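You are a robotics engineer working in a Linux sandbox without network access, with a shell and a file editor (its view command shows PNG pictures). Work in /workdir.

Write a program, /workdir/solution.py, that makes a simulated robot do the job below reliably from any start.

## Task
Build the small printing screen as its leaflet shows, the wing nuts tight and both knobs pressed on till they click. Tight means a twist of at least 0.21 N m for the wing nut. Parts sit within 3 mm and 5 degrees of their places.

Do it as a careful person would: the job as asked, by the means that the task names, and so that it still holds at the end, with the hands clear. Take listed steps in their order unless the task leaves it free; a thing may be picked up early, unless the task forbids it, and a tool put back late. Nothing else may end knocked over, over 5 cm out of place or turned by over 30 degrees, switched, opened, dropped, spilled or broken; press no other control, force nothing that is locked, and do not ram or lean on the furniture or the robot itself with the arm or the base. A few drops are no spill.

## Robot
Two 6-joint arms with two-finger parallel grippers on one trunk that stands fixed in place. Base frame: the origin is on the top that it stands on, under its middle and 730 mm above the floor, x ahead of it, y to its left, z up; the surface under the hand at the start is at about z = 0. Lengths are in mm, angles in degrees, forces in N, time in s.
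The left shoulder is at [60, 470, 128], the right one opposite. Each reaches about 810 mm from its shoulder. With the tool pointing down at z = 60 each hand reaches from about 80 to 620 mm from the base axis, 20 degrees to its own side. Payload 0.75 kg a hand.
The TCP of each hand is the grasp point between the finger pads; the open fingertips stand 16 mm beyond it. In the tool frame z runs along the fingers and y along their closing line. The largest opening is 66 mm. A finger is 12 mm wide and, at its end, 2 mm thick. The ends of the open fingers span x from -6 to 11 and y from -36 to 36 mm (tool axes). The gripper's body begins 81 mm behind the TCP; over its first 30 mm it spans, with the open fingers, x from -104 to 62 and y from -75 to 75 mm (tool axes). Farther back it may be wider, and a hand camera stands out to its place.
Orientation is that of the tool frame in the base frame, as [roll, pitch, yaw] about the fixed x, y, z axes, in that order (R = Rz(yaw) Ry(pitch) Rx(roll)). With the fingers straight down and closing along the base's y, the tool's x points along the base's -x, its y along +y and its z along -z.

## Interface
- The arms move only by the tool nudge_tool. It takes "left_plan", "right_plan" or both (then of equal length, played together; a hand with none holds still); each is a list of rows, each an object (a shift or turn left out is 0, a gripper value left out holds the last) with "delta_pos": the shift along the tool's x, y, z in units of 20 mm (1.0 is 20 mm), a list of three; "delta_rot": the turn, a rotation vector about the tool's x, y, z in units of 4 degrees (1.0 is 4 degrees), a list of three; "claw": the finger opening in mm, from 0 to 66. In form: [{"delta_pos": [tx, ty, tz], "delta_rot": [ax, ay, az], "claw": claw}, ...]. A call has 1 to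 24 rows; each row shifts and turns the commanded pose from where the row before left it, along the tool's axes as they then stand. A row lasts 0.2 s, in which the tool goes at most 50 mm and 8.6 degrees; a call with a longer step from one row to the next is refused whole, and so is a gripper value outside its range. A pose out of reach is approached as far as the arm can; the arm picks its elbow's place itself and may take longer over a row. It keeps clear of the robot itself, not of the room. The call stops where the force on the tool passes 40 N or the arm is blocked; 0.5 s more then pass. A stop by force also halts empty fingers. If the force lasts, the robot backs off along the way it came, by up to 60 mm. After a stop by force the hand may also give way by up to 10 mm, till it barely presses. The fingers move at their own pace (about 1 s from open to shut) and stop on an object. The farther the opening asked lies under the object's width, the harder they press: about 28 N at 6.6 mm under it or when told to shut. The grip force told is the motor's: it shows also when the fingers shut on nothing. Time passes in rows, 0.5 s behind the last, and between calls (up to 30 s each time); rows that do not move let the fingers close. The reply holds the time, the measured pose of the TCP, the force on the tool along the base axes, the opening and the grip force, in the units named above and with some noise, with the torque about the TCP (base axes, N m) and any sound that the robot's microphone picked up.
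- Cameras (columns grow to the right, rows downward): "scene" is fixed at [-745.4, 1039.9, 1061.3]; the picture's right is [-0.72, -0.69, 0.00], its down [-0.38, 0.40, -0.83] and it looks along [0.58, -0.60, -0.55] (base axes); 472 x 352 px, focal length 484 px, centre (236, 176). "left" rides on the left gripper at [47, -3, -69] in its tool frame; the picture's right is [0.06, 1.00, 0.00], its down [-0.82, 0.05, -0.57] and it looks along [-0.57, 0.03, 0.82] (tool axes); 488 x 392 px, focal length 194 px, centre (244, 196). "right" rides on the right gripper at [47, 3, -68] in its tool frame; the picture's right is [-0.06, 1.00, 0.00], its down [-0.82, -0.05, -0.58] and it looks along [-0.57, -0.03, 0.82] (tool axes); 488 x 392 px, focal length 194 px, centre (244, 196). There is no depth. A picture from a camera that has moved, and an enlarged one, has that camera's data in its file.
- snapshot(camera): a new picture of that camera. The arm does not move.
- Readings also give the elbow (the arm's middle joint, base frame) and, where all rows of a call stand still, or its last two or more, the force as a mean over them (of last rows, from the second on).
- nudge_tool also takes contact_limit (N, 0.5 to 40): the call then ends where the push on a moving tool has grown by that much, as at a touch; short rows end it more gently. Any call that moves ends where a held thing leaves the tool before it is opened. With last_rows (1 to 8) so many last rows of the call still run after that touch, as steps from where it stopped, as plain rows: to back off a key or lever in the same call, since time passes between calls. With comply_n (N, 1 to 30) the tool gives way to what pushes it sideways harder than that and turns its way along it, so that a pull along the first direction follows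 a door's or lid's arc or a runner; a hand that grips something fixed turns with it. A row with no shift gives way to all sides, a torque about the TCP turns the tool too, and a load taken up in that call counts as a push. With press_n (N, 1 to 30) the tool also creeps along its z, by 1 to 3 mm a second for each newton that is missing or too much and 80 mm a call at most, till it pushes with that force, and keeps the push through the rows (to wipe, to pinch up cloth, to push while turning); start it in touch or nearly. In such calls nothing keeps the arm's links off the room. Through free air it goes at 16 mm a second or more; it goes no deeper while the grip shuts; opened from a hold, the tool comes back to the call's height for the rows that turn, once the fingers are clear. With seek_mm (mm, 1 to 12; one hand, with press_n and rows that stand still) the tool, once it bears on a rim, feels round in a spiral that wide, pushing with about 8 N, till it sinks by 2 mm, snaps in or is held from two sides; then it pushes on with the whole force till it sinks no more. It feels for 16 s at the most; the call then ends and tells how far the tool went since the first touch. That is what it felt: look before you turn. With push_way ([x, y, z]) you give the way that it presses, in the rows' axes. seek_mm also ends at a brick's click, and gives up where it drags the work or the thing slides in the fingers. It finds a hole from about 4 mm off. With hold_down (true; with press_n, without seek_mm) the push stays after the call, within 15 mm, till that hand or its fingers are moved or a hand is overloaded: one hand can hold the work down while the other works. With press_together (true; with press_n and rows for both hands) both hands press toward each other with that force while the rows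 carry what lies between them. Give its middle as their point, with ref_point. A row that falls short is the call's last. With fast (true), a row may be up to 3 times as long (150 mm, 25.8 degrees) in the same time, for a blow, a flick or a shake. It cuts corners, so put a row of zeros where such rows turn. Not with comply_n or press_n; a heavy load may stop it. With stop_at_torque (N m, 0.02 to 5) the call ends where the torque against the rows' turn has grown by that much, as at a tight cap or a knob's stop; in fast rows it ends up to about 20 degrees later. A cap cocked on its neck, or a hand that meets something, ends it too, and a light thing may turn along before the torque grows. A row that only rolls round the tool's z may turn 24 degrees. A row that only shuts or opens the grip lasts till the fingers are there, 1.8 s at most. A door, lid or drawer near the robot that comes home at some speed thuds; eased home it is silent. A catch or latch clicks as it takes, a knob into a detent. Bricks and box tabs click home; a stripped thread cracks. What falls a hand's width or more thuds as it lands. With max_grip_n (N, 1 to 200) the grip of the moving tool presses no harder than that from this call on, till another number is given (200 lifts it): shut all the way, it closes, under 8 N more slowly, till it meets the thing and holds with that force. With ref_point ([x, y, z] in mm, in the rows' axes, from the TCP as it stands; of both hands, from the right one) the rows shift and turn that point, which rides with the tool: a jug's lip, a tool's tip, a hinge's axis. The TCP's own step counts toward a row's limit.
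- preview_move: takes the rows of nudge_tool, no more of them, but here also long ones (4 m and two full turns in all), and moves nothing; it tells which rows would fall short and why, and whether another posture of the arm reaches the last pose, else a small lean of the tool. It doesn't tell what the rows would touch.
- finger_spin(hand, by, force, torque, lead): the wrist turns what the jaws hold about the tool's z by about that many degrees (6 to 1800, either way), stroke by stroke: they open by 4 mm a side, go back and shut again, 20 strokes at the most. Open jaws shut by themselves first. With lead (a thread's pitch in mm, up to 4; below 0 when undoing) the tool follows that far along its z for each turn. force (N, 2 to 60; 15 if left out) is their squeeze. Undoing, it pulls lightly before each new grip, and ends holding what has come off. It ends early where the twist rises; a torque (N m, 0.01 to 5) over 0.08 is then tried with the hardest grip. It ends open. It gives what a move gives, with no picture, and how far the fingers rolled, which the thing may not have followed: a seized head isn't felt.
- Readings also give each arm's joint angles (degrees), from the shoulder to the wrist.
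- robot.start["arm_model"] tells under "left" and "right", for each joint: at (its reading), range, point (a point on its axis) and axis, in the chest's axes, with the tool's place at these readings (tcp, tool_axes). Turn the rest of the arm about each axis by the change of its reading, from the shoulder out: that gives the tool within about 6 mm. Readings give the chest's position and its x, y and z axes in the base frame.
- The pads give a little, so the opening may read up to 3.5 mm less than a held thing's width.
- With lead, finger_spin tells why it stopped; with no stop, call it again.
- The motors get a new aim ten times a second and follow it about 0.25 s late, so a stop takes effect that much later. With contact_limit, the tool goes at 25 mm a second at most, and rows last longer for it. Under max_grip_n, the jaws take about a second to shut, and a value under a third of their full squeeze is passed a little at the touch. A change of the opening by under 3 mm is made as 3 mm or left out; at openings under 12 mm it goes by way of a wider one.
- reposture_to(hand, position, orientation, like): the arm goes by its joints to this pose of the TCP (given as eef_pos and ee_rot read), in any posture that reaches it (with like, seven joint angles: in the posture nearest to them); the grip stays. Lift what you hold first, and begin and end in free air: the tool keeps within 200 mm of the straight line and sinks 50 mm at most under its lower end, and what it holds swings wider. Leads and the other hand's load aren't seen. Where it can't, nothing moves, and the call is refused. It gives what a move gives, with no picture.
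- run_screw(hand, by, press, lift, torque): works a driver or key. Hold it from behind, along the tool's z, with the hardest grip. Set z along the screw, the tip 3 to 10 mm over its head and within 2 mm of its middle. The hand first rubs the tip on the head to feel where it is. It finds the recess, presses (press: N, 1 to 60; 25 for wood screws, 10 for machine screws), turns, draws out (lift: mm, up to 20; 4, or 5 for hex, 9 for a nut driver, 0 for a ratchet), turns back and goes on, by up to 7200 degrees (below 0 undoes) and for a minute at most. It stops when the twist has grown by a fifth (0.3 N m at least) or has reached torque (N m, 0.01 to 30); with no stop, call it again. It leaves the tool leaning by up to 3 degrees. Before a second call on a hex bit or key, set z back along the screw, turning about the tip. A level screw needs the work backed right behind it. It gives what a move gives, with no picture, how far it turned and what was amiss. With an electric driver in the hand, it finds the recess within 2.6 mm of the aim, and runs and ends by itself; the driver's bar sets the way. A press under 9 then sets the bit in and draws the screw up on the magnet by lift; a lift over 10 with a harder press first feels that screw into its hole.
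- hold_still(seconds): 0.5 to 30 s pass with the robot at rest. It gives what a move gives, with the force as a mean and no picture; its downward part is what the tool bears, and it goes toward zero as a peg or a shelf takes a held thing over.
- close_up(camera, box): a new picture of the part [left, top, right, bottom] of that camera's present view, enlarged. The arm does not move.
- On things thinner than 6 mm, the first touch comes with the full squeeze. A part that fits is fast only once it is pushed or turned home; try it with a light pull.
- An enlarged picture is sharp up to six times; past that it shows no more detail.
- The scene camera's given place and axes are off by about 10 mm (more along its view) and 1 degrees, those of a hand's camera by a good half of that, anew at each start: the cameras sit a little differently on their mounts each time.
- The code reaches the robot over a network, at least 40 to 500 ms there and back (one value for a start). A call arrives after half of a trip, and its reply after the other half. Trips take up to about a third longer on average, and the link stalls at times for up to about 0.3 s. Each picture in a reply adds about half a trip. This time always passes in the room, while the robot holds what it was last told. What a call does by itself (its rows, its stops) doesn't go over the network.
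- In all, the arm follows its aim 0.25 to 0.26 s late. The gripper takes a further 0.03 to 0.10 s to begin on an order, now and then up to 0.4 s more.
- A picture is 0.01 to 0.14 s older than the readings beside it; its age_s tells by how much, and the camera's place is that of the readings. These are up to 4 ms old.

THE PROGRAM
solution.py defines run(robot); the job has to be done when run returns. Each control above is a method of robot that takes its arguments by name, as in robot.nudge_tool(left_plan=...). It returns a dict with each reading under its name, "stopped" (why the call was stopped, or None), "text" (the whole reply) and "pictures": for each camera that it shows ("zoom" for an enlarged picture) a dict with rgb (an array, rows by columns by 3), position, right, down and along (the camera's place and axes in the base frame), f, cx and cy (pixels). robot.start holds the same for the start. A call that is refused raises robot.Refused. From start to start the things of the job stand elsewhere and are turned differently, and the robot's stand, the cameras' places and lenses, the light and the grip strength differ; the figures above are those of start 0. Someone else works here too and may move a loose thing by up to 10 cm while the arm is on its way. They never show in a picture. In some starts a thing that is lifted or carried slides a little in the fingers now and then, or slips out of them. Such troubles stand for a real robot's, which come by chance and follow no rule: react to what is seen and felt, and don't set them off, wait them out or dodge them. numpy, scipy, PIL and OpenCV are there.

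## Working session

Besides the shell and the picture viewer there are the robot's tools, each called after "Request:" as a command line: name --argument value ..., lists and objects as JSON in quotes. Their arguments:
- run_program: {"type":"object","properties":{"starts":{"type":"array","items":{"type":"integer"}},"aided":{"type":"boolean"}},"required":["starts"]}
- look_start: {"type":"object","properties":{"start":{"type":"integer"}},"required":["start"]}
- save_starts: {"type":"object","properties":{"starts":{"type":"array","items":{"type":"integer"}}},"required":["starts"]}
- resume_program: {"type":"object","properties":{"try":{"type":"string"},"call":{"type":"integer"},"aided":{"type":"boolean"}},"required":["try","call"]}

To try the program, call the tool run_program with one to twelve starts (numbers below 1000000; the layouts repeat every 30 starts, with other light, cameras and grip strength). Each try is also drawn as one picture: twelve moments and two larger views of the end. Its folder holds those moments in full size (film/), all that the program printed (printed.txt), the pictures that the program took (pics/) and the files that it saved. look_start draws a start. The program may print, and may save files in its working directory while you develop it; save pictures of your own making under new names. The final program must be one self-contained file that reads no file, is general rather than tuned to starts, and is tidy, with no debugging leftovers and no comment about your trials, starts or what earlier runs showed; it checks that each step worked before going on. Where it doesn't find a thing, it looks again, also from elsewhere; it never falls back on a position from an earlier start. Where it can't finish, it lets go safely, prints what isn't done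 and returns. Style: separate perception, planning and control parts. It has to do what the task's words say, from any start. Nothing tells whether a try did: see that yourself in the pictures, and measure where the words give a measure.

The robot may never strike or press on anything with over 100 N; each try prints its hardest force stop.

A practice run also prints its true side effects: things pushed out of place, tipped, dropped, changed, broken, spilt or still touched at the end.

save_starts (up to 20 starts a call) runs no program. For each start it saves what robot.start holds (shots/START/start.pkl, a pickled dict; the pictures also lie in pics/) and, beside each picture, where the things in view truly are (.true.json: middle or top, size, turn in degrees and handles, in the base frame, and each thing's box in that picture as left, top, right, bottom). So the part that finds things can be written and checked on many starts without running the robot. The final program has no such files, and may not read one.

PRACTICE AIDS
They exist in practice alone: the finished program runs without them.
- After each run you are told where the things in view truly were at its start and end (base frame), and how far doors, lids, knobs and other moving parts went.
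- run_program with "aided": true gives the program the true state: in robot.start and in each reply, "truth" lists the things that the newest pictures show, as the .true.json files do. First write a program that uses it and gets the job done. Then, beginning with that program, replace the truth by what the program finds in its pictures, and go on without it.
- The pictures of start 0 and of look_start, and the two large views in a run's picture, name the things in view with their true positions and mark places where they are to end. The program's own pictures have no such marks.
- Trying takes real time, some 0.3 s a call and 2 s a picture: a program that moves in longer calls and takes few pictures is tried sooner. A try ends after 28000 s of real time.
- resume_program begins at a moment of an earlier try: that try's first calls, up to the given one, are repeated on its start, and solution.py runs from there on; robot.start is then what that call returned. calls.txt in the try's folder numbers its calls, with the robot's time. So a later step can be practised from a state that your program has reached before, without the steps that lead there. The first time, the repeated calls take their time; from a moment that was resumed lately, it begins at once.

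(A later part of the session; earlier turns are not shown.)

```bash
cd /workdir; cat src/h_arm.py src/f_paths.py
```

```text
# ======================================================================================
# Control: one arm
# ======================================================================================


COMPLIANCE = np.array([0.126, 0.126, 0.115, 0.7, 0.43, 1.0])
RUN_UP = np.array([0.3, 0.6, 0.6, 0.6, 0.6, 0.6])


class Blocked(Exception):
    """A move could not be planned, or was stopped on its way."""


def read_pose(reply, side):
    R = Rotation.from_euler("xyz", reply[side + "_ee_rot"], degrees=True).as_matrix()
    return pose(R, reply[side + "_eef_pos"])


class Arm:
    """Moves a hand to true poses, making up for the joints' offsets and their friction."""

    def __init__(self, robot, side, room):
        self.robot, self.side, self.room = robot, side, room
        self.take(robot.start)
        self.calibration = Calibration(side, self.read, camera_pose(robot.start["pictures"][side]))
        self.command = self.read
        self.aim, self.lag, self.in_step = self.q, np.zeros(6), False
        self.sounds = ""
        first = robot.start["pictures"][side]
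        self.lens = (first["f"], np.array([first["cx"], first["cy"]]), np.array(first["rgb"].shape[1::-1], float))

    def take(self, reply):
        side = self.side
        self.reply = {key: value for key, value in reply.items() if key != "pictures"}
        self.read = read_pose(reply, side)
        self.gap, self.squeeze = reply[side + "_finger_gap"], reply[side + "_finger_force"]
        rough = np.array(reply[side + "_joint angles"])[[0, 1, 3, 4, 5, 6]] * JOINT_SIGN[side]
        weight = 1 / np.array([0.08, 0.08, 0.08, 0.04, 0.04, 0.04])
        J = jacobian(side, rough) * weight[:, None]
        miss = weight * pose_error(self.read, forward(side, rough))
        self.q = rough + np.linalg.solve(J.T @ J + np.eye(6) / 0.04 ** 2, J.T @ miss)

    @property
    def tool(self):
        return self.calibration.tool(self.q)

    def slack(self, q):
        """Middle and half width of the range of commands within which a joint stays at q."""
        load = gravity_load(self.side, q)
        middle = np.array([0, -0.2, 0, 0, 0, 0]) - load * COMPLIANCE + self.lag
        return middle, np.array([0.17, 0.23 + 0.081 * abs(load[1]), 0.42, 0.16, 0.22, 0.17])

    def joints(self, tool):
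        q = self.calibration.joints(tool)
        if not within_limits(q, -3):
            raise Blocked("a pose is out of reach")
        return q

    def rows_to(self, aims):
        """Rows for a list of joint commands, split where a step is too long for one row."""
        rows, command, last = [], self.command, self.aim
        for aim in aims:
            for parts in itertools.count(1):
                poses = [command] + [forward(self.side, q) for q in np.linspace(last, aim, parts + 1)[1:]]
                steps = [inverse(a) @ b for a, b in zip(poses, poses[1:])]
                turns = [vector_of(step[:3, :3]) for step in steps]
                if max(norm(step[:3, 3]) for step in steps) < 48 and max(map(norm, turns)) < 8.3:
                    break
                if parts > 60:
                    raise Blocked("the command is too far from the joints")
            rows += [({"delta_pos": (step[:3, 3] / 20).tolist(), "delta_rot": (turn / 4).tolist()}, end, q)
                     for step, turn, end, q in zip(steps, turns, poses[1:], np.linspace(last, aim, parts + 1)[1:])]
            command, last = poses[-1], aim
        return rows

    def play(self, rows, **options):
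        reply = self.robot.nudge_tool(**{self.side + "_plan": rows}, **options)
        self.take(reply)
        self.sounds += str(reply.get("heard", ""))
        stopped = reply["stopped"] or ("out of reach" in reply["text"] and "the hand fell short of a pose")
        if stopped:
            self.aim = self.q + self.slack(self.q)[0]
            self.command, self.in_step = forward(self.side, self.aim), False
        return stopped

    def send(self, aims, rest=0, claw=None, check=False, **options):
        """Plays joint commands; raises Blocked where the robot stops them."""
        rows = self.rows_to(aims)
        rows += [({}, *(rows[-1][1:] if rows else (self.command, self.aim)))] * rest
        if claw is not None:
            rows[0] = (dict(rows[0][0], claw=float(claw)), *rows[0][1:])
        for k in range(0, len(rows), 24):
            batch = rows[k:k + 24]
            plan = [row for row, _, _ in batch]
            if check and "would fall short" in self.robot.preview_move(**{self.side + "_plan": plan})["text"]:
                raise Blocked("a move would fall short")
            stopped = self.play(plan, **options)
            if stopped:
                raise Blocked(stopped)
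            self.command, self.aim = batch[-1][1:]

    def follow(self, path, rest=0, claw=None):
        """Goes through joint readings; each command leads its joint by the friction."""
        aims, last, lead = [], self.q, np.zeros(6)
        for q in path:
            middle, half = self.slack(q)
            lead = np.where(np.abs(q - last) > 0.02, np.sign(q - last), lead)
            last = np.where(np.abs(q - last) > 0.02, q, last)
            aims.append(q + middle + 0.85 * lead * half)
        self.send(aims, rest, claw, check=norm(path[-1] - self.q) > 8)

    def sync(self):
        """Makes the robot's command known, in free air: where it is, or after a stop a little higher."""
        swung = [forward(self.side, self.q - (0, a, -b, 0, 0, 0)) for a, b in ((2, 0), (6, 4), (12, 8))]
        for goal in [self.command] if self.in_step else [shift(z=15) @ self.read] + swung:
            turn = Rotation.from_matrix(goal[:3, :3]).as_euler("xyz", degrees=True)
            if within_limits(solve_joints(self.side, goal), -3):
                try:
                    self.take(self.robot.reposture_to(hand=self.side, position=goal[:3, 3].tolist(), orientation=turn.tolist(),
                                                      like=list(self.reply[self.side + "_joint angles"])))
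                except self.robot.Refused:
                    continue
                self.command, self.aim, self.lag, self.in_step = goal, solve_joints(self.side, goal), np.zeros(6), True
                return

    def line(self, goal, step=10.0, rest=0, claw=None):
        """A straight move that slows down toward its end."""
        start = self.tool
        miss = pose_error(goal, start)
        count = int(np.ceil(max(norm(miss[:3]) / step, norm(miss[3:]) / 5, 1)))
        self.follow([self.joints(blend(start, goal, t)) for t in eased(count)], rest, claw)

    def swing(self, goal, step=40.0, rest=0, claw=None, load=TIP):
        """A move round the shoulder, for long ways at a safe height."""
        path = self.room.route(self.side, self.q, self.joints(goal), load, step)
        if path is None:
            raise Blocked("no clear way to a pose")
        self.follow(path, rest, claw)

    def above(self, tool, rise):
        """The pose this much higher: straight above, or swung up by the shoulder where that is out of reach."""
        straight = shift(z=rise) @ tool
        if within_limits(self.calibration.joints(straight), 1):
            return straight
        return self.swung_up(tool, rise)

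    def swung_up(self, tool, rise):
        q = self.joints(tool)
        q[1] += rise / jacobian(self.side, q)[2, 1]
        return self.calibration.tool(q)

    def settle(self, goal, across, points=((0, 0, 0),), tries=14):
        """Runs up to a pose from above, learning the joints' lag, till these points of the tool are in line."""
        q, held_up = self.joints(goal), 0
        sinking = np.linalg.solve(jacobian(self.side, q), (0, 0, -6, 0, 0, 0))
        way, run_up = np.where(sinking < -0.15, -1, 1), np.clip(np.abs(sinking), RUN_UP, 1.3)
        for attempt in range(tries + 1):
            low = goal[2, 3] - self.tool[2, 3]
            miss = apply(goal, points) - apply(self.swung_up(self.tool, low), points)
            worst = max(np.linalg.norm(miss * (1, 1, 0.5), axis=1).max() / across, abs(low) / 2.5)
            if worst < 1 + attempt / 12 or attempt == tries:
                break
            held_up = (held_up + 1) * (attempt > 0 and low < -3.5)
            if held_up > 1:
                raise Blocked("the hand rests on something")
            middle, half = self.slack(q)
            self.send([q + middle + way * (half - (2 * half + run_up) * t) for t in (1, 1, 0.5, 0)], rest=1)
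            self.lag = np.clip(self.lag + (q - self.q) * max(0.8 / (attempt + 1) ** 0.8, 0.25), -0.9, 0.9)
        note('settled', attempt, worst, self.lag)

    def come_down(self, goal, across, clear=0.0, beyond=0.0):
        """Lowers the tool to a goal or a little beyond; from the height `clear` on it keeps to a straight line."""
        if clear > 7:
            self.settle(self.above(goal, clear), 1.8, tries=3)
            self.line(self.swung_up(goal, 4))
        self.settle(self.swung_up(goal, 4), across, tries=6)
        self.dip(self.tool[2, 3] - goal[2, 3] + beyond)

    def dip(self, depth, force=0.0):
        """Lowers the tool by the shoulder alone, which keeps it on its line, and presses with this force."""
        goal = self.q.copy()
        goal[1] += depth / -jacobian(self.side, self.q)[2, 1]
        middle, half = self.slack(goal)
        self.send([goal + middle + (0, half[1], 0, 0, 0, 0) + self.give(goal, force)], rest=1)

    def give(self, q, force):
        """How far the commands must lead the joints for the tool to press down with this force."""
        return -COMPLIANCE * np.degrees(jacobian(self.side, q)[2]) * force / 1000

    def roll(self, angle, step=23.0, **options):
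        """Turns the tool about its own axis; tells whether it was stopped on the way."""
        count = int(np.ceil(abs(angle) / step))
        stopped = self.play([{"delta_rot": [0, 0, angle / count / 4]}] * count, **options)
        if not stopped:
            self.aim = self.aim + (0, 0, 0, 0, 0, angle)
            self.command = self.command @ pose(rot_z(angle))
        return stopped

    def relax(self):
        """Takes the push off all joints."""
        self.send([self.q + self.slack(self.q)[0]])

        self.play([{"claw": float(opening)}, {}])
        return self.gap

    @property
    def torque(self):
        """The torque (N m) about the upright axis that resists a clockwise turn."""
        return self.reply[self.side + "_moment"][2]

    def picture_of(self, data, blockers=()):
        q = self.calibration.joints_of_picture(data)
        tool = self.calibration.tool(q)
        picture = Picture(data, tool @ self.calibration.mount(), finger_blockers(tool, self.gap) + list(blockers))
        picture.q, picture.tool = q, tool
        return picture

    def look(self):
        return self.picture_of(self.robot.snapshot(camera=self.side)["pictures"][self.side])

    def enlarged(self, points, camera):
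        """The data of a close-up that holds these points, as seen from this camera pose."""
        focus, centre, size = self.lens
        Y = apply(inverse(camera), points)
        uv = np.clip(focus * Y[:, :2] / np.maximum(Y[:, 2:], 1) + centre, 0, size)
        half = size / 2 * np.clip(((uv.max(0) - uv.min(0) + 6) / size).max(), 1 / 6, 1)
        middle = np.clip((uv.max(0) + uv.min(0)) / 2, half, size - half)
        box = np.r_[middle - half, middle + half].tolist()
        return self.robot.close_up(camera=self.side, box=box)["pictures"]["zoom"]

    def look_closely(self, points):
        return self.picture_of(self.enlarged(points, self.tool @ self.calibration.mount()))
# ======================================================================================
# Planning: reach and ways
# ======================================================================================

TIP = np.array([(0.0, 0.0, FINGERTIP)])


def eased(count):
    """Shares of a way, one for each row, with shorter steps at both ends."""
    steps = np.r_[0.5, np.ones(count - 1), 0.35, 0.15] if count > 1 else np.array([0.6, 0.3, 0.1])
    return np.cumsum(steps) / steps.sum()


def swing_path(side, q0, q1, step=40.0):
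    """Joint angles on a way by the joints, raised where the fingertips would dip under both ends."""
    probe = [forward(side, q) for q in np.linspace(q0, q1, 9)]
    moves = np.abs([pose_error(b, a) for a, b in zip(probe, probe[1:])])
    count = 8 * max(np.linalg.norm(moves[:, :3], axis=1).max() / step, np.linalg.norm(moves[:, 3:], axis=1).max() / 7.3)
    path = []
    for t in eased(int(count) + 1):
        q = q0 + t * (q1 - q0)
        T = forward(side, q)
        dip = probe[0][2, 3] + t * (probe[-1][2, 3] - probe[0][2, 3]) - T[2, 3]
        q[1] -= np.degrees(max(dip, 0) / max(radius_of(side, T[:3, 3]), 150))
        path.append(q)
    return path


class Room:
    """What hands and arms must keep off: the table, the robot's trunk, the leaflet and the side wall."""

    HAND = np.array([(x, y, z) for x in (-104, 62) for y in (-75, 75) for z in (-81, -112)]
                    + [(95, y, z) for y in (-25, 25) for z in (-80, -125)], float)

    def __init__(self):
        self.wall = -575.0
        self.leaflet = (-220.0, 280.0, 550.0)
        self.clutter = np.zeros(GRID.shape[:2], bool)
        self.joint_offsets = {side: np.zeros(6) for side in SHOULDER}

    def take_limits(self, fixed):
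        """Reads the places of the wall, the leaflet and other people's things from the map of fixed things."""
        x, y = GRID[:, 0, 0], GRID[0, :, 1]
        self.clutter = grown(fixed & (y > 300), 10)
        walled = (fixed[(x > 250) & (x < 550)].mean(0) > 0.5) & (y < -500)
        self.wall = y[walled].max() + 4 if walled.any() else y[0]
        labels = cv2.connectedComponents(opened(fixed, 20).astype(np.uint8))[1]
        ahead = labels[x > 560][:, np.abs(y) < 300]
        if ahead.any():
            X = GRID[labels == np.bincount(ahead[ahead > 0]).argmax()]
            foot = X[X[:, 0] < X[:, 0].min() + 70]
            self.leaflet = (foot[:, 1].min(), foot[:, 1].max(), X[:, 0].min())

    def on_table(self, p):
        """Whether a point lies on the part of the table that the arms work on."""
        return p[0] > 40 and self.wall + 8 < p[1] < 560 and min(radius_of(side, p) for side in SHOULDER) < 690

    def over_clutter(self, X):
        return bool(self.clutter[cells_of(X[X[:, 2] < 165])].any())

    def clearance(self, side, q, load=TIP):
        """How far the arm and its load (points in the tool's frame) stay from all that."""
        T, points, _ = chain(side, q)
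        hand, load = apply(T, self.HAND), apply(T, load)
        shoulder_back = SHOULDER[side] + rot_z(q[0]) @ rot_y(q[1]) @ (-25, 0, 320)

        def from_trunk(X):
            return np.hypot(X[:, 0] + 94, np.maximum(np.abs(X[:, 1]) - 183, 0)).min() - 94
        X = np.vstack([hand, load, points[3] + (40, 0, 0)])
        right, left, front = self.leaflet
        leaflet = np.max([X[:, 1] - left - 10, right - 10 - X[:, 1], front + 0.5 * X[:, 2] - X[:, 0], X[:, 2] - 290], axis=0)
        return min(hand[:, 2].min() - 4, leaflet.min(),
                   from_trunk(np.linspace(points[2], points[3], 12)) - 126,
                   from_trunk(apply(T, [(-60, 0, -173), (18, 0, -119)])) - 90,
                   hand[:, 1].min() - self.wall - 8, points[3, 1] - self.wall - 60,
                   shoulder_back[1] - self.wall - 15, load[:, 1].min() - self.wall, from_trunk(load),
                   np.linalg.norm(load[:, :2] - SHOULDER[side][:2], axis=1).min() - 85)

    def posture(self, side, tool, margin=7.0):
        """The joint angles for a pose that the arm can take freely, else None."""
        q = solve_joints(side, tool)
        free = q is not None and within_limits(q - self.joint_offsets[side], margin) and self.clearance(side, q) > margin
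        return q if free else None

    def reachable(self, side, tool, margin=7.0):
        return self.posture(side, tool, margin) is not None

    def route(self, side, q0, q1, load, step):
        """Joint angles on the clearest of a few ways, straight by the joints or by a folded posture; else None."""
        folded = solve_joints(side, from_shoulder(side, 35, 340, 200))
        first, second = (np.r_[folded[:5], q[5]] for q in (q0, q1))
        offsets, ways = self.joint_offsets[side], []
        needed = min(0, *(self.clearance(side, q + offsets, load) for q in (q0, q1))) - 5
        for stops in ([q0, q1], [q0, first, second, q1]):
            path = [q for a, b in zip(stops, stops[1:]) for q in swing_path(side, a, b, step)]
            if min(self.clearance(side, q + offsets, load) for q in path) > needed:
                ways.append((sum(self.over_clutter(apply(forward(side, q + offsets), load)) for q in path), path))
                if ways[-1][0] == 0:
                    break
        return min(ways, key=lambda way: way[0])[1] if ways else None


def from_shoulder(side, azimuth, radius, z, turn=0.0, lean=0.0):
    """A tool pose by its bearing (toward the other arm) and distance from the shoulder."""
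    azimuth *= -1 if side == "left" else 1
    p = SHOULDER[side] * (1, 1, 0) + rot_z(azimuth) @ (radius, 0, z)
    return tool_pose(p, azimuth + turn, lean)


def bearing(side, p):
    return heading(np.asarray(p)[:2] - SHOULDER[side][:2])


def radius_of(side, p):
    return norm(np.asarray(p)[:2] - SHOULDER[side][:2])


def panel_views(room, side, centre, count=9):
    """Tool poses that show the panel from postures as unlike as may be."""
    options = []
    for turn, lean, bank, distance in itertools.product(range(-150, 151, 50), (-35, -15, 0, 20), (-22, 0, 22), (150, 230)):
        outward = bearing(side, centre)
        R = rot_z(outward) @ rot_y(lean) @ rot_x(bank) @ tool_pose((0, 0, 0), turn)[:3, :3]
        T = pose(R, centre - R @ (47 - 0.13 * (distance + 69), 0, distance))
        if T[2, 3] > 115 and room.reachable(side, T, 12) and apply(T, Room.HAND)[:, 2].min() > 150:
            options.append((solve_joints(side, T), T, distance))
    if not options:
        return []
    scale = np.array([10, 20, 25, 30, 25, 90])
    chosen = [min(options, key=lambda o: abs(o[0][5]) + abs(o[0][3]) + abs(o[0][4] - 65) - o[2])]
    while len(chosen) < min(count, len(options)):
        chosen.append(max(options, key=lambda o: min(norm((o[0] - c[0]) / scale) for c in chosen)))
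    tour = [chosen.pop(0)]
    while chosen:
        tour.append(chosen.pop(int(np.argmin([np.abs(c[0] - tour[-1][0]).sum() for c in chosen]))))
    return [T for _, T, _ in tour]
```

```bash
cd /workdir; cat src/g_grips.py src/g_plan.py
```

```text
# ======================================================================================
# Planning: how to take a part
# ======================================================================================

CARRY_HEIGHT = 62.0
LEANS = (0, 12, -12, 22, -22, 32, -32, 40)
PAD_OUTLINE = np.array([(-15.6, 0, -24.7), (-1.2, 0, 15.3), (8.6, 0, 15.6), (16.2, 0, -24.4)])
HAND_SKIN = np.array([(x, y, z) for x in np.linspace(-104, 62, 8) for y in np.linspace(-75, 75, 7) for z in (-81, -112)]
                     + [(x, y, z) for x, z in ((65, -70), (88, -78)) for y in (-22, 0, 22)], float)


@functools.lru_cache(maxsize=64)
def finger_skin(opening):
    """Points on the fingers' inner and outer edges, the tips' first."""
    points = []
    for back in (0, 6, 12, 18, 26, 36, 50):
        for x in (-1.2 - 0.36 * back, PAD_MIDDLE, 8.6 + 0.19 * back):
            points += [(x, way * (opening / 2 + y), FINGERTIP - back) for way in (1, -1) for y in (0, 1.6 + 0.47 * back)]
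    return np.array(points)


def fingertips(opening):
    return finger_skin(opening)[:12]


def pinch(point, yaw, lean, low):
    """The tool's pose with its lowest corner at height `low` and the point midway across the pads."""
    outline = apply(tool_pose((0, 0, 0), 0, lean), PAD_OUTLINE)
    k = outline[:, 2].argmin()
    height = outline[k, 2] + max(point[2] - low, 2.0)
    across = [np.interp(height, edge[:, 2], edge[:, 0]) for edge in (outline[k:], outline[k::-1])]
    return tool_pose((point[0], point[1], low) - rot_z(yaw) @ (np.mean(across), 0, outline[k, 2]), yaw, lean)


def turned_about(point, R):
    return pose(R, point - R @ point)


class Grip:
    """A way to take a part: the part's pose in the tool's frame, its width there, and the opening before.

    A grip that is `only_to_shift` is not good enough for mounting; with `touch` the tips go down to the floor.
    """

    def __init__(self, held, width, cost, only_to_shift=False, touch=False):
        self.held, self.width, self.opening, self.cost = held, width, width + 12, cost
        self.only_to_shift, self.touch = only_to_shift, touch

    def tool_for(self, T):
        return T @ inverse(self.held)


def squared(kind, held):
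    """A part's pose in the tool's frame once the pads have centred it and, if it has flats, squared it up."""
    middle = apply(held, kind.middle)
    if kind in BARS:
        face = max((held[:3, 1], held[:3, 2]), key=lambda axis: abs(axis[1]))
        held = turned_about(middle, rot_of(np.degrees(np.cross(face * np.sign(face[1]), (0, 1, 0))))) @ held
    return shift(y=-middle[1]) @ held


def lean_cost(lean):
    """Leaning is worse where it lowers the camera, whose view then grazes the work."""
    return 0.7 * lean if lean > 0 else -0.3 * lean


def bar_grips(T, floor):
    width, grips = 28 if abs(T[2, 2]) > 0.7 else 20, []
    for flip, offset in itertools.product((0, 180), (0, 20, -20, 40, -40, 60, -60)):
        point = apply(T, (offset, 0, 10))
        low = max(point[2] - 6.5, floor + 3.5)
        for lean in LEANS:
            tool = pinch(point, yaw_of(T) + flip, lean, low)
            grips.append(Grip(inverse(tool) @ T, width, lean_cost(lean) + 0.008 * offset ** 2, abs(offset) > 40))
        for bank in (-24, -14, 14, 24):
            tool = turned_about(point, rot_of(bank * T[:3, 0])) @ pinch(point, yaw_of(T) + flip, 0, low)
            tool = shift(z=low - 2 - apply(tool, fingertips(width + 15))[:, 2].min()) @ tool
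            grips.append(Grip(inverse(tool) @ T, width + 3, 40 + abs(bank) + 0.008 * offset ** 2, True))
    return grips


def nut_grips(T, floor):
    """By the tips of its wings; upright, also with the nut on the wrist's axis, so that it can be turned."""
    tips, upright, grips = apply(T, WING_TIPS), tilt_of(T) < 20, []
    point = np.r_[tips.mean(0)[:2], tips[:, 2].min()]
    low = max(point[2] - (9.5 if upright else 6), floor - 0.5)
    for flip, lean in itertools.product((90, -90), LEANS):
        spins = upright and lean == 0
        tool = pinch(point, yaw_of(T) + flip, lean, low) @ shift(x=2.5 * spins)
        grips.append(Grip(inverse(tool) @ T, 33, 0.3 * abs(lean), not spins, low < floor))
    return grips


def round_grips(T, point, low, width, yaws, touch=False):
    return [Grip(inverse(pinch(point, yaw, lean, low)) @ T, width, lean_cost(lean), touch=touch)
            for yaw, lean in itertools.product(yaws, LEANS)]


def grips_of(part, floor, rest=None):
    """All the ways to take a part as it rests now; a washer on a rail is taken across the rail."""
    kind, T, all_round = part.kind, part.pose, range(0, 360, 30)
    if kind in BARS:
        return bar_grips(T, floor)
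    if kind is NUT:
        return nut_grips(T, floor)
    if kind is KNOB:
        head = apply(T, (0, 0, 23))
        yaws = all_round if abs(T[2, 2]) > 0.8 else heading(T[:3, 2]) + np.array([0, 180])
        return round_grips(T, head, max(head[2] - 9, floor + 2), 28, yaws)
    if floor == RAIL_TOP and T[2, 3] > RAIL_TOP - 4:
        return round_grips(T, part.middle, T[2, 3] - 2.5, 22, yaw_of(rest) + np.array([0, 180]))
    return round_grips(T, part.middle, T[2, 3] - 0.5, 22, all_round, True)


def strain(room, side, tool, rise=CARRY_HEIGHT):
    """How awkward it is to come down to a pose from `rise` above it; infinite where that can't be done."""
    q = room.posture(side, tool, 3)
    if q is None or not room.reachable(side, shift(z=rise) @ tool, 3):
        return np.inf
    return 0.2 * max(60 - q[2], 0) + 0.03 * abs(q[5]) + 0.03 * abs(q[3]) + 0.3 * max(30 - q[4], 0)


def crowding(room, tool, opening, blocks):
    """A cost for fingers or hand that come near other things; infinite where they would touch."""
    hand = apply(tool, HAND_SKIN)
    gap = min(gap_to_blocks(apply(tool, finger_skin(opening)), blocks), gap_to_blocks(hand[hand[:, 2] < 70], blocks) - 3)
    return np.inf if gap < 1 else 2.0 * max(7 - gap, 0) + 25 * room.over_clutter(hand)


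def viewing_pose(room, side, p, height):
    """The cost and the tool's pose for the easiest look down on a point with the hand's camera."""
    options = []
    for turn, lean in itertools.product((0, 45, -45, 90, -90, 135, -135, 180), (0, 15, -15, 30, 42)):
        tool = tool_pose(p, bearing(side, p) + turn, lean)
        tool = tool @ shift(-12, 0, (height - p[2]) / tool[2, 2])
        options.append((strain(room, side, tool, 15) + 0.3 * abs(lean) + 0.02 * abs(turn), tool))
    return min(options, key=lambda option: option[0])
# ======================================================================================
# Planning: which arm brings which part where
# ======================================================================================

SPOTS = np.array(list(itertools.product(range(170, 540, 20), range(-470, 480, 20))), float)
STATIONS = list(itertools.product(range(290, 380, 10), range(-80, 81, 20), range(0, 360, 10)))
UP = np.array([0.0, 0.0, 1.0])


def other(side):
    return "left" if side == "right" else "right"


def turns_of(kind):
    """The turns about the upright axis that leave a part as good as it was."""
    return [pose(rot_z(yaw)) for yaw in range(0, 360, 180 if kind in BARS else 30)]


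def with_up(up):
    """An orientation in which this direction of a part points upward."""
    axis = np.cross(up, UP)
    return rot_of(np.degrees(np.arccos(np.clip(up[2], -1, 1))) * (unit(axis) if norm(axis) > 1e-6 else np.eye(3)[0]))


def settled_poses(part, turn_over):
    """(cost, pose when let go, pose at rest) for setting a part down as it lay, or a quarter turn nearer upright."""
    kind, now = part.kind, part.pose[2, :3]
    if part.upright or not turn_over:
        T = kind.resting(with_up(UP if part.upright else now))
        return [(0.0, T, T)]
    poses = []
    for target in [UP] if now[2] > -0.7 else [np.array([0.0, way, 0.0]) for way in (1, -1)]:
        toward = unit(np.cross(target, now))
        for tilt in np.linspace(0, kind.topple if target is UP else 35, 4):
            poses.append((0.7 * tilt, kind.resting(with_up(rot_of(tilt * toward) @ target)), kind.resting(with_up(target))))
    return poses


class Transfer:
    """One arm takes a part with a grip and lets it go at a goal: a seat, or a spot where it comes to rest."""

    def __init__(self, side, part, grip, cost, goal, seat=None, at_rest=None):
        self.side, self.part, self.grip, self.cost = side, part, grip, cost
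        self.goal, self.seat, self.at_rest = goal, seat, at_rest


def cheapest(options):
    return min((option for option in options if option), key=lambda option: option.cost, default=None)


class Planner:
    def __init__(self, scene, room):
        self.scene, self.room = scene, room
        self.failed_poses, self.spin_cache = [], {}

    def effort(self, side, tool, opening, blocks):
        """The cost of bringing the open fingers to a pose."""
        cost = strain(self.room, side, tool)
        return cost if cost == np.inf else cost + crowding(self.room, tool, opening, blocks)

    def usable_grips(self, side, part, ignoring=None):
        """The grips that this arm can take, with their costs, the cheapest first."""
        scene, usable = self.scene, []
        blocks = scene.blocks([part, ignoring])
        floor = min(scene.floor_under(part.middle, [part, ignoring]), part.kind.model.lowest(part.pose) + 4)
        blocks = [block for block in blocks if block[3] > floor + 1]
        for grip in grips_of(part, floor, scene.rest):
            tool = grip.tool_for(part.pose)
            failures = sum(norm(pose_error(tool, failed)) < 9 for failed in self.failed_poses)
            usable.append((grip.cost + 15 * failures + self.effort(side, tool, grip.opening, blocks), grip))
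        return sorted((pair for pair in usable if pair[0] < np.inf), key=lambda pair: pair[0])

    def can_spin(self, side, p):
        """Whether this arm can turn its upright hand all round over a point."""
        key = (side, round(p[0] / 4), round(p[1] / 4))
        if key not in self.spin_cache:
            self.spin_cache[key] = all(
                self.room.reachable(side, tool_pose((4 * key[1], 4 * key[2], z), bearing(side, p) + turn), 4)
                for z in (43, 90) for turn in (0, -75, 75, -150, 150))
        return self.spin_cache[key]

    def seat_effort(self, side, kind, grip, goal, blocks):
        tool = grip.tool_for(goal)
        if grip.only_to_shift or kind is NUT and not self.can_spin(side, goal[:3, 3]):
            return np.inf
        q = solve_joints(side, tool)
        room_to_turn = 0.2 * abs(q[5] + 125) if kind is NUT and q is not None else 0
        return self.effort(side, shift(z=4) @ tool, grip.opening, blocks) + room_to_turn

    def to_seat(self, side, part, grips):
        """The cheapest way for this arm to bring a part straight to an open seat, or None."""
        scene, kind, best = self.scene, part.kind, None
        blocks = [block for block in scene.blocks([part]) if block[3] > kind.seats[0][2, 3] + 1]
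        for (grip_cost, grip), seat, turn in itertools.product(grips, scene.open_seats(kind), turns_of(kind)):
            if best and grip_cost >= best.cost:
                break
            goal = scene.seat_pose(kind, seat) @ turn
            cost = grip_cost + self.seat_effort(side, kind, grip, goal, blocks)
            if cost < (best.cost if best else np.inf):
                best = Transfer(side, part, grip, cost, goal, seat)
        return best

    def mounting_grips(self, side, kind, panel, seats):
        """The grips of an upright part with which this arm can reach one of these seats, the cheapest first."""
        grips, known = [], {}
        for grip in grips_of(Part(kind, np.eye(4)), 0.0):
            key = round(grip.held[0, 2], 2)
            if kind not in (WASHER, KNOB) or key not in known:
                known[key] = min((self.seat_effort(side, kind, grip, panel @ kind.seats[seat] @ turn, [])
                                  for seat in seats for turn in turns_of(kind)), default=np.inf)
            grips.append((grip.cost + known[key], grip))
        return sorted((pair for pair in grips if pair[0] < np.inf), key=lambda pair: pair[0])

    def free_places(self, part, spots, reserved):
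        """For each spot with room for the part: its place on the floor there, and the yaws that fit."""
        scene = self.scene
        taken = np.zeros(GRID.shape[:2], bool) if reserved is None else reserved.copy()
        for foot, half_x, half_y, _ in scene.blocks([part]):
            taken |= cells_under(foot, half_x, half_y)
        space = np.minimum(scene.elbow_room, distances(taken))
        on_panel = cells_under(*panel_block(scene.panel)[:3])
        inside, outside = distances(~on_panel), distances(on_panel)
        half = part.kind.size[0] / 2 - 12 if part.kind in BARS else 0.0
        for spot in spots:
            floor = PANEL_TOP * on_panel[cells_of(spot)]
            yaws = []
            for yaw in range(0, 360, 15 if part.kind in BARS else 30):
                axis = spot + np.linspace(-half, half, 13)[:, None] * rot_z(yaw)[:2, 0]
                level = inside[cells_of(axis[4:9])].min() > 20 if floor else outside[cells_of(axis)].min() > 24
                if level and space[cells_of(axis)].min() > (24 if part.kind in BARS else 36):
                    yaws.append(yaw)
            if yaws:
                yield spot, floor, yaws

    def to_spot(self, side, part, grips, spots, turn_over=False, onward=None, reserved=None, enough=6):
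        """The cheapest way to set a part down at one of the first few spots that will do, or None.

        `onward` tells the cost of going on from a pose at rest.
        """
        blocks, poses = self.scene.blocks([part]), settled_poses(part, turn_over)
        grips, best = distinct(grips, part), None
        for spot, floor, yaws in itertools.islice(self.free_places(part, spots, reserved), 80 if grips else 0):
            before = best
            for yaw, (pose_cost, let_go, at_rest) in itertools.product(yaws, poses):
                place = flat_pose(*spot, yaw, floor)
                for grip_cost, grip in grips:
                    limit = (best.cost if best else np.inf) - pose_cost - grip_cost
                    if limit <= 0:
                        break
                    cost = self.effort(side, grip.tool_for(place @ let_go), grip.opening, blocks)
                    if cost < limit:
                        cost += onward(place @ at_rest) if onward else 0
                        if cost < limit:
                            best = Transfer(side, part, grip, pose_cost + grip_cost + cost, place @ let_go, None, place @ at_rest)
                        break
            enough -= bool(before or best)
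            if enough <= 0:
                break
        return best

    def handy_spots(self, side, part, near=0.15):
        """Spots well within this arm's reach, the easiest and nearest first."""
        sweet = from_shoulder(side, 32, 370, 0)[:2, 3]
        cost = np.linalg.norm(SPOTS - sweet, axis=1) + near * np.linalg.norm(SPOTS - part.middle[:2], axis=1)
        return SPOTS[np.argsort(cost)]

    def shared_spots(self, giver):
        """Spots that both arms may reach, the easiest first; the one who takes over needs the straighter hand."""
        radii = [np.linalg.norm(SPOTS - SHOULDER[side][:2], axis=1) for side in (giver, other(giver))]
        cost = np.maximum(radii[0] - 20, radii[1]) + 2 * np.maximum(250 - SPOTS[:, 0], 0)
        return SPOTS[np.argsort(cost)][np.sort(cost) < 680]

    def onward_to_seat(self, side, part):
        """A function that tells what it costs this arm to mount a part like this one from a pose."""
        scene, kind = self.scene, part.kind
        grips, blocks = self.mounting_grips(side, kind, scene.panel, scene.open_seats(kind)), scene.blocks([part])

        def onward(T):
            costs = (cost + self.effort(side, grip.tool_for(T), grip.opening, blocks) for cost, grip in grips)
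            return min(itertools.islice((cost for cost in costs if cost < np.inf), 4), default=np.inf)
        return onward if grips else None

    def turning_over(self, side, part, grips):
        """The way to stand a part up, else to lay it where it can be stood up."""
        def onward(T):
            laid = Part(part.kind, T)
            self.scene.parts.remove(part)
            way = self.to_spot(side, laid, self.usable_grips(side, laid), [laid.middle[:2]], True)
            self.scene.parts.append(part)
            return 60 + way.cost if way else np.inf
        spots = self.handy_spots(side, part)
        return (self.to_spot(side, part, grips, spots, True)
                or self.to_spot(side, part, grips, spots, False, onward, enough=1))

    def next_transfer(self, kind):
        """The next move that brings a loose part of this kind nearer to an open seat, or None."""
        options = [(side, part, self.usable_grips(side, part))
                   for part in self.scene.loose(kind) if part.seen_closely for side in SHOULDER]
        options = sorted((option for option in options if option[2]), key=lambda option: option[2][0][0])
        upright = [option for option in options if option[1].upright]
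        best = cheapest(self.to_seat(*option) for option in upright)
        for same_arm, (side, part, grips) in itertools.product((True, False), upright):
            onward = None if best else self.onward_to_seat(side if same_arm else other(side), part)
            if onward:
                spots = self.handy_spots(side, part) if same_arm else self.shared_spots(side)
                best = self.to_spot(side, part, grips, spots, False, onward)
        for side, part, grips in options:
            if not best and not part.upright:
                best = self.turning_over(side, part, grips)
        for side, part, grips in upright:
            if not best and (grips[0][0] > 25 or grips[0][1].only_to_shift):
                best = self.to_spot(side, part, grips, self.handy_spots(side, part))
        return best

    def clearing(self, part, reserved):
        """The way to put a part down outside the reserved cells, or None."""
        ways = []
        for side in SHOULDER:
            grips, spots = self.usable_grips(side, part), self.handy_spots(side, part)
            ways.append(self.to_spot(side, part, grips, spots, True, reserved=reserved)
                        or self.to_spot(side, part, grips, spots, reserved=reserved))
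        return cheapest(ways)

    def in_the_way(self, kind, seat):
        """The loose parts that lie on a seat."""
        blocks = Part(kind, self.scene.seat_pose(kind, seat)).blocks()[:1]
        return [part for part in self.scene.loose() if gap_to_blocks(part.outline(), blocks) < -1]

    def steadying_pose(self, side, panel, stud_place, blocks=()):
        """Where this arm's shut fingers can press on the frame, well clear of a hand that turns on that stud."""
        points = [(x, y) for x in (-75, -25, 25, 75) for y in (86, -86)] + [(x, y) for x in (116, -116) for y in (43, -43)]
        options = []
        for p, turn, lean in itertools.product(apply(panel, flat(points, FRAME_TOP)), (0, 35, -35), (12, 28)):
            tool = pinch(p, bearing(side, p) + turn, lean, FRAME_TOP)
            body = apply(tool, np.vstack([Room.HAND, (0, 0, -HAND)]))
            apart = np.linalg.norm(body[:, :2] - stud_place[:2], axis=1).min()
            own_side = (body[-1, 1] - stud_place[1]) * np.sign(SHOULDER[side][1])
            if apart > 155 and own_side > 130 and norm(p[:2] - stud_place[:2]) > 150:
                cost = self.effort(side, shift(z=8) @ tool, 0, blocks) + 0.2 * max(230 - apart, 0) + 0.2 * lean
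                options.append((cost, tool))
        cost, tool = min(options, key=lambda option: option[0], default=(np.inf, None))
        return tool if cost < np.inf else None

    def pressing_pose(self, knob):
        """The arm and the pose that can best press a knob down with the shut fingertips."""
        top, options = apply(knob.pose, (0, 0, KNOB.size[2])), []
        for side, turn, lean in itertools.product(SHOULDER, (0, 45, -45), (0, 12, -12, 25)):
            tool = pinch(top, bearing(side, top) + turn, lean, top[2])
            options.append((strain(self.room, side, tool) + abs(lean), side, tool))
        return min(options, key=lambda option: option[0])[1:]

    def turning_arm(self, panel, seat, spare=0.0):
        """The arm that can turn a nut on this seat while the other one holds the frame, or None."""
        p = (panel @ NUT.seats[seat])[:3, 3]
        for side in sorted(SHOULDER, key=lambda side: radius_of(side, p)):
            if all(self.can_spin(side, p[:2] + spare * step) for step in rectangle(0.7, 0.7)):
                if spare or self.steadying_pose(other(side), panel, p) is not None:
                    return side
        return None

    def workable(self, panel, kinds):
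        """Whether all that is left to do for these kinds can be done with the panel at this pose."""
        scene = self.scene
        if NUT in kinds and not all(self.turning_arm(panel, seat) for seat in scene.unfinished_seats(NUT)):
            return False
        return all(any(self.mounting_grips(side, kind, panel, [seat]) for side in SHOULDER)
                   for kind in kinds if kind is not NUT for seat in scene.unfinished_seats(kind))

    def panel_shift(self):
        """The way to pull the panel by a bar to a workable place: the pull, the parts in the way, the cells swept."""
        scene, options = self.scene, []
        outlines = [(part, part.outline()) for part in scene.loose()]
        edge = flat([(x, y) for x in np.linspace(-130, 130, 9) for y in np.linspace(-100, 100, 7)], 0)
        for x, y, yaw in STATIONS:
            goal = flat_pose(x, y, yaw)
            turn = abs(wrap(yaw - yaw_of(scene.panel)))
            if turn <= 90 and all(self.turning_arm(goal, seat, 14) for seat in scene.unfinished_seats(NUT)):
                way = [blend(scene.panel, goal, t) for t in np.linspace(0.1, 1, 10)]
                if min(scene.elbow_room[cells_of(apply(T, edge))].min() for T in way[2:]) > 6:
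                    blocks = [panel_block(T) for T in way]
                    hit = [part for part, outline in outlines if gap_to_blocks(outline, blocks) < 5]
                    cost = 60 * len(hit) + 0.2 * norm(goal[:2, 3] - scene.panel[:2, 3]) + 0.3 * turn + 0.2 * abs(y)
                    options.append((cost, way, hit))
        handles = [(cost, side, bar, grip) for side in SHOULDER for bar in scene.mounted() if bar.kind in BARS
                   for cost, grip in self.usable_grips(side, bar) if not grip.only_to_shift]
        handles.sort(key=lambda handle: handle[0])
        for _, way, hit in sorted(options, key=lambda option: option[0])[:40]:
            moves = [T @ inverse(scene.panel) for T in way]
            pulls = (Transfer(side, bar, grip, cost, way[-1]) for cost, side, bar, grip in handles
                     if all(strain(self.room, side, move @ grip.tool_for(bar.pose)) < np.inf for move in moves[::-3]))
            pull = next(pulls, None)
            if pull and self.workable(way[-1], LEAFLET_ORDER):
                swept = np.any([cells_under(T, 130, 100) for T in [scene.panel] + way], axis=0)
                return pull, hit, swept
        return None


def distinct(grips, part):
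    """The best few grips; of those that differ only by the turn about a round part, the cheapest."""
    if part.kind in (WASHER, KNOB) and part.upright:
        grips = list({round(grip.held[0, 2], 1): (cost, grip) for cost, grip in grips[::-1]}.values())
    return sorted(grips, key=lambda pair: pair[0])[:24]
```

```bash
cd /workdir; cat src/d_calibration.py; cat dev/wrap.py dev/build.py dev/n.sh dev/ks.py dev/rp.py dev/t_resume.py dev/few.py
```

```text
# ======================================================================================
# Perception: where the hands and their cameras truly are
# ======================================================================================


def skew(v):
    return np.array([[0, -v[2], v[1]], [v[2], 0, -v[0]], [-v[1], v[0], 0]])


def carried(lever):
    """Turns a (turn, shift) at one point into that at a point `lever` away from it."""
    return np.block([[np.eye(3), np.zeros((3, 3))], [-np.radians(skew(lever)), np.eye(3)]])


class Calibration:
    """One arm's errors: joint offsets, sag under load, a tilted base and a shifted camera."""

    SPREAD = np.r_[[2.5] * 6, 0.01, 0.06, 0.1, 0.3, 0.25, 0.01, 0.4, 0.4, 0.01, 0.7, 0.7, 0.7,
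                   0.3, 0.3, 0.3, 0.3, 0.3, 0.3]

    def __init__(self, side, read_tool, given_camera):
        self.side = side
        self.given_mount = inverse(read_tool) @ given_camera
        self.seen_mount = self.given_mount
        self.errors = np.zeros(len(self.SPREAD))

    def base(self):
        centre = shift(*SHOULDER[self.side])
        return centre @ twist(self.errors[12:18]) @ inverse(centre)

    def mount(self):
        return twist(self.errors[18:]) @ self.seen_mount

    def joint_error(self, q):
        return self.errors[:6] + self.errors[6:12] * gravity_load(self.side, q)

    def tool(self, q):
        """The true tool pose at these joint readings."""
        return self.base() @ forward(self.side, q + self.joint_error(q))

    def joints(self, tool):
        """The joint readings at which the tool truly has this pose, or None."""
        q = solve_joints(self.side, inverse(self.base()) @ tool)
        return None if q is None else q - self.joint_error(q - self.errors[:6])

    def joints_of_picture(self, data):
        return solve_joints(self.side, camera_pose(data) @ inverse(self.given_mount))

    def sensitivity(self, q):
        """The tool's (turn, shift) for a unit of each error."""
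        tool = self.tool(q)
        J = jacobian(self.side, q + self.joint_error(q))[[3, 4, 5, 0, 1, 2]]
        return np.hstack([J, J * gravity_load(self.side, q), carried(tool[:3, 3] - SHOULDER[self.side]),
                          np.kron(np.eye(2), tool[:3, :3])])

    def fit_mount(self, data, gap):
        """Finds the camera's place from the fingertips in its picture; tells how well they matched."""
        picture, model = Picture(data, self.given_mount), finger_outlines(gap)
        X, along, _ = edge_samples(picture, model, np.eye(4), (), limit=80)
        out = unit(np.cross(X - self.given_mount[:3, 3], along)) * np.sign(X[:, 1:2])
        shifts = np.array(list(itertools.product(range(-20, 21, 2), range(-20, 21, 2), range(-15, 16, 3))), float)
        beside, within = (picture.colours(picture.project(X + way * 1.5 * out + shifts[:, None])).sum(2) for way in (1, -1))
        darker = np.clip(np.log(beside / within), -0.7, 0.7).mean(1)
        fits = [fit_model([picture], model, shift(*shifts[k]), (0.5, 0.5, 0.5, 8, 8, 8), (2, 1.5, 1, 0.5, 0.3), np.eye(4))
                for k in np.argsort(-darker)[:4]]
        best = max(fits, key=lambda fit: fit.quality)
        if best.quality > 0.75:
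            self.seen_mount = inverse(best.pose) @ self.given_mount
        return best.quality


class Sighting:
    """The panel as one camera saw it at known joint readings."""

    def __init__(self, calibration, q, camera, fit):
        self.calibration, self.q = calibration, q
        self.in_camera = inverse(camera) @ fit.pose
        move = carried(calibration.tool(q)[:3, 3] - fit.pose[:3, 3])
        scatter = move @ np.linalg.inv(fit.information + 1e-4 * np.eye(6)) @ move.T
        scatter += np.diag([0.15, 0.15, 0.15, 0.35, 0.35, 0.35]) ** 2
        self.whiten = np.linalg.inv(np.linalg.cholesky(scatter))

    def panel(self):
        return self.calibration.tool(self.q) @ self.calibration.mount() @ self.in_camera


def calibrate(calibrations, sightings):
    """Fits the arms' errors so that all sightings show one panel flat on the table.

    Returns the panel's pose and how far (in standard deviations) each sighting disagrees.
    """
    size = len(Calibration.SPREAD)
    first = sightings[-1].panel()
    place = np.array([first[0, 3], first[1, 3], yaw_of(first)])
    stiffness = np.r_[np.tile(Calibration.SPREAD ** -2, len(calibrations)), np.zeros(3)]
    for turn in range(10):
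        panel = flat_pose(*place)
        H = np.diag(stiffness)
        g = -stiffness * np.concatenate([c.errors for c in calibrations] + [place])
        misses = []
        for sighting in sightings:
            calibration, seen = sighting.calibration, sighting.panel()
            move = carried(calibration.tool(sighting.q)[:3, 3] - seen[:3, 3])
            miss = sighting.whiten @ move @ pose_error(panel, seen)[[3, 4, 5, 0, 1, 2]]
            J = np.zeros((6, len(g)))
            k = calibrations.index(calibration) * size
            J[:, k:k + size] = calibration.sensitivity(sighting.q)
            J[:, -3:] = -move[:, [3, 4, 2]]
            J = sighting.whiten @ J
            misses.append(norm(miss) / np.sqrt(6))
            weight = 1 / (1 + (misses[-1] / (2.5 if turn > 2 else 30)) ** 2)
            H += weight * J.T @ J
            g += weight * J.T @ miss
        step = np.linalg.solve(H, g)
        for k, calibration in enumerate(calibrations):
            calibration.errors = calibration.errors + step[k * size:(k + 1) * size]
        place = place + step[-3:]
    return flat_pose(*place), np.array(misses)
import pickle as _pk, traceback as _tb, io as _io, base64 as _b64, zlib as _zl
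class _Proxy:
    def __init__(s,r): s._r=r; s.start=r.start; s.Refused=r.Refused; s.log=[]; s.f=open('replies.txt','w'); s.n=globals().get('CALL0',0); s.truth={}; s.clock=0
    def __getattr__(s,name):
        fn=getattr(s._r,name)
        def call(**kw):
            try: r=fn(**kw)
            except s._r.Refused as e:
                s.n+=1; s.f.write(f"{s.n} {name} REFUSED {e}\n"); raise
            s.n+=1; s.log.append((name,kw,{k:v for k,v in r.items() if k!='pictures'})); s.clock=r.get('clock') or getattr(s,'clock',0)
            if name not in('snapshot','close_up','preview_move'):
                keep=[l for l in r['text'].split('\n') if not any(l.startswith(p) for p in ('left_','right_','chest','clock'))]
                side='left' if 'left_plan' in kw or kw.get('hand')=='left' else 'right'
                s.f.write(f"{s.n} {name[:5]} {side[0]} t={r.get('clock')} n={len(kw.get(side+'_plan',[]))} { {k:v for k,v in kw.items() if 'plan' not in k and k not in ('like','hand')} or ''} p={r.get(side+'_eef_pos')} F={r.get(side+'_contact_force')} M={r.get(side+'_moment')} gap={r.get(side+'_finger_gap')} {r.get(side+'_finger_force')} {[l[:300] for l in keep if 'allow a turn' not in l and not l.startswith('truth')] or ''}\n"); s.f.flush()
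            return r
        return call
class _P(_pk.Pickler):
    def persistent_id(s,o):
        if isinstance(o,_Proxy): return 'robot'
        if isinstance(o,Kind): return 'kind:'+o.name
        if isinstance(o,type) and globals().get(o.__name__) is o and o.__module__==Kind.__module__: return 'class:'+o.__name__
class _U(_pk.Unpickler):
    def persistent_load(s,k):
        if k=='robot': return globals().get('PROXY')
        if k.startswith('kind:'): return [x for x in LEAFLET_ORDER if x.name==k[5:]][0]
        return globals()[k[6:]]
def _plain(o):
    if isinstance(o,_Proxy): return ('@robot',)
    if isinstance(o,Kind): return ('@kind',o.name)
    if id(o) in _memo: return ('@ref',id(o))
    if type(o).__name__ in globals() and hasattr(o,'__dict__') and not isinstance(o,np.ndarray):
        _memo.add(id(o)); return ('@obj',type(o).__name__,id(o),{k:_plain(v) for k,v in o.__dict__.items()})
    if isinstance(o,dict): return {k:_plain(v) for k,v in o.items() if k not in('truth','text','arm_model')}
    if isinstance(o,list): return [_plain(v) for v in o]
    if isinstance(o,tuple) and any(hasattr(v,'__dict__') and not isinstance(v,np.ndarray) for v in o): raise TypeError(o)
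    if isinstance(o,np.ndarray) and o.size>50000 and o.dtype==np.float32: return np.round(o).astype(np.int16)
    return o
def _build(o):
    if isinstance(o,tuple) and o and isinstance(o[0],str):
        if o[0]=='@robot': return globals().get('PROXY')
        if o[0]=='@kind': return [x for x in LEAFLET_ORDER if x.name==o[1]][0]
        if o[0]=='@ref': return _objs[o[1]]
        if o[0]=='@obj':
            x=object.__new__(globals()[o[1]]); _objs[o[2]]=x; x.__dict__.update({k:_build(v) for k,v in o[3].items()}); return x
    if isinstance(o,dict): return {k:_build(v) for k,v in o.items()}
    if isinstance(o,list): return [_build(v) for v in o]
    return o
_objs={}
def checkpoint(job,name=''):
    globals()['_memo']=set()
    open(f'ck_{PROXY.n:04d}_{name}.bin','wb').write(_zl.compress(_pk.dumps(_plain(job))))
def restored(data=None):
    return _build(_pk.loads(_zl.decompress(data or _b64.b64decode(STATE))))
def note(*a):
    np.set_printoptions(precision=1,suppress=True,linewidth=200)
    PROXY.f.write('# '+' '.join(str(round(float(x),2)) if isinstance(x,(float,np.floating)) else str(x) for x in a)+'\n'); PROXY.f.flush()
def keep(name,picture,*items):
    img=(255*(picture.rgb[...,::-1]/255.)**.8).astype(np.uint8)
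    for j,(m,T) in enumerate(items):
        X,al,w=edge_samples(picture,m,T,(),150)
        for p in picture.project(apply(T,X)): cv2.circle(img,tuple(int(round((v-.5)*16)) for v in p),12,[(0,0,255),(255,0,255),(0,255,255),(255,80,0)][j%4],-1,cv2.LINE_AA,4)
    cv2.putText(img,f'{PROXY.n} {name}',(3,14),0,.5,(0,255,255)); cv2.imwrite(f'k_{PROXY.n:04d}_{name}.jpg',img)
    _pk.dump((picture.camera,picture.tool if hasattr(picture,'tool') else None,[T for m,T in items]),open(f'k_{PROXY.n:04d}_{name}.pkl','wb'))
_run=globals().get('run')
def run(robot):
    P=_Proxy(robot); globals()['PROXY']=P
    try: _run(P)
    except Exception: print(_tb.format_exc()[-700:]); P.f.write(_tb.format_exc())
    finally: _pk.dump(P.log,open('calls.pkl','wb'))
import sys,glob,base64,os,re
parts=sorted(glob.glob('/workdir/src/*.py'))
extra=[a for a in sys.argv[1:] if a.endswith('.py')]
txt='\n\n'.join(open(p).read().rstrip('\n')+'\n' for p in parts)
open('/workdir/dev/sol.py','w').write(txt+'\n\ndef note(*a): pass\ndef keep(*a): pass\ndef checkpoint(*a): pass\n')
for a in sys.argv[1:]:
    if a.endswith('.bin'):
        n=int(os.path.basename(a).split('_')[1]); print('resume',a.split('/')[-2],'call',n)
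        txt+=f"\nCALL0={n}\nSTATE={base64.b64encode(open(a,'rb').read())!r}\n"
for e in extra: txt+='\n\n'+open(e).read()
if 'final' in sys.argv:
    txt=''.join(l for l in txt.splitlines(True) if not re.match(r'\s*(note|keep|checkpoint)\(',l))
if 'lib' not in sys.argv: open('/workdir/solution.py','w').write(txt)
#!/bin/bash
# notes of a run with the number of the last call
awk '/^[0-9]/{n=$1} /^#/{$1=""; print n $0} /^(Trace|  File|[A-Za-z]*Error)/{print}' /workdir/runs/$1*/replies.txt | sed 's/  */ /g; s/\[ /[/g; s/ \]/]/g; s/\.\([] ]\)/\1/g' | awk -v a=${2:-0} -v b=${3:-99999} '$1+0>=a && $1+0<=b || $1+0==0' | cut -c1-${4:-260}
import sys,glob,cv2,numpy as np
run=sys.argv[1]; lo=int(sys.argv[2]) if len(sys.argv)>2 else 0; hi=int(sys.argv[3]) if len(sys.argv)>3 else 99999
pat=sys.argv[4] if len(sys.argv)>4 else ''
fs=[f for f in sorted(glob.glob(f'/workdir/runs/{run}*/k_*{pat}*.jpg')) if lo<=int(f.split('/k_')[1][:4])<=hi]
ims=[cv2.resize(cv2.imread(f),(488,392)) for f in fs][:20]; cols=min(len(ims),3 if len(ims)<=6 else 4 if len(ims)<=12 else 5)
S=np.zeros((392*((len(ims)+cols-1)//cols),488*cols,3),np.uint8)
for k,i in enumerate(ims): S[k//cols*392:k//cols*392+392,k%cols*488:k%cols*488+488]=i
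s=min(1,1400/S.shape[1]); cv2.imwrite('/workdir/pics/m.png',cv2.resize(S,None,fx=s,fy=s,interpolation=cv2.INTER_AREA)); print(len(fs))
from dv import *
import sol, functools, os
exec(open('/workdir/dev/wrap.py').read().split('def checkpoint')[0]+'''
def restored(data): return _build(_pk.loads(_zl.decompress(data)))''',sol.__dict__)
def folder(run): return sorted(glob.glob(f'/workdir/runs/{run}*'))[0]
@functools.lru_cache(None)
def calls(run):
    L=pickle.load(open(folder(run)+'/calls.pkl','rb')); out={}; n=None
    refused=[int(l.split()[0]) for l in open(folder(run)+'/replies.txt') if 'REFUSED' in l[:40]]
    first=[l.split() for l in open(folder(run)+'/replies.txt') if l[0].isdigit()][0]
    n=int(first[0])-1-[k for k,c in enumerate(L) if c[0] not in('snapshot','close_up','preview_move')][0]
    for c in L:
        n+=1
        while n in refused: n+=1
        out[n]=c
    return out
def job_at(run,n):
    cks=sorted(glob.glob(folder(run)+'/ck_*.bin')); ok=[c for c in cks if int(c.split('ck_')[1][:4])<=n]
    return sol.restored(open((ok or cks[:1])[-1],'rb').read())
def pic(run,n,job=None):
    job=job or job_at(run,n); C=calls(run); name,kw,_=C[n]; side=kw['camera']; arm=job.hands[side].arm
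    k=max(m for m in C if m<n and side+'_finger_gap' in C[m][2]); arm.take(C[k][2])
    fs=sorted((f for f in glob.glob(folder(run)+'/pics/*.png') if not os.path.basename(f).startswith('000_')),key=lambda f:int(os.path.basename(f).split('_')[0]))
    ns=[m for m in C if C[m][0] in('snapshot','close_up')]; f=fs[ns.index(n)-len(ns)]
    return arm.picture_of(load(f))
def kept(run,n,name): return pickle.load(open(folder(run)+f'/k_{n:04d}_{name}.pkl','rb'))
def kept_list(run,name): return sorted(int(f.split('/k_')[1][:4]) for f in glob.glob(folder(run)+f'/k_*_{name}.pkl'))
def run(robot):
    job=restored(); job.build()
MOST_SETBACKS=1
```

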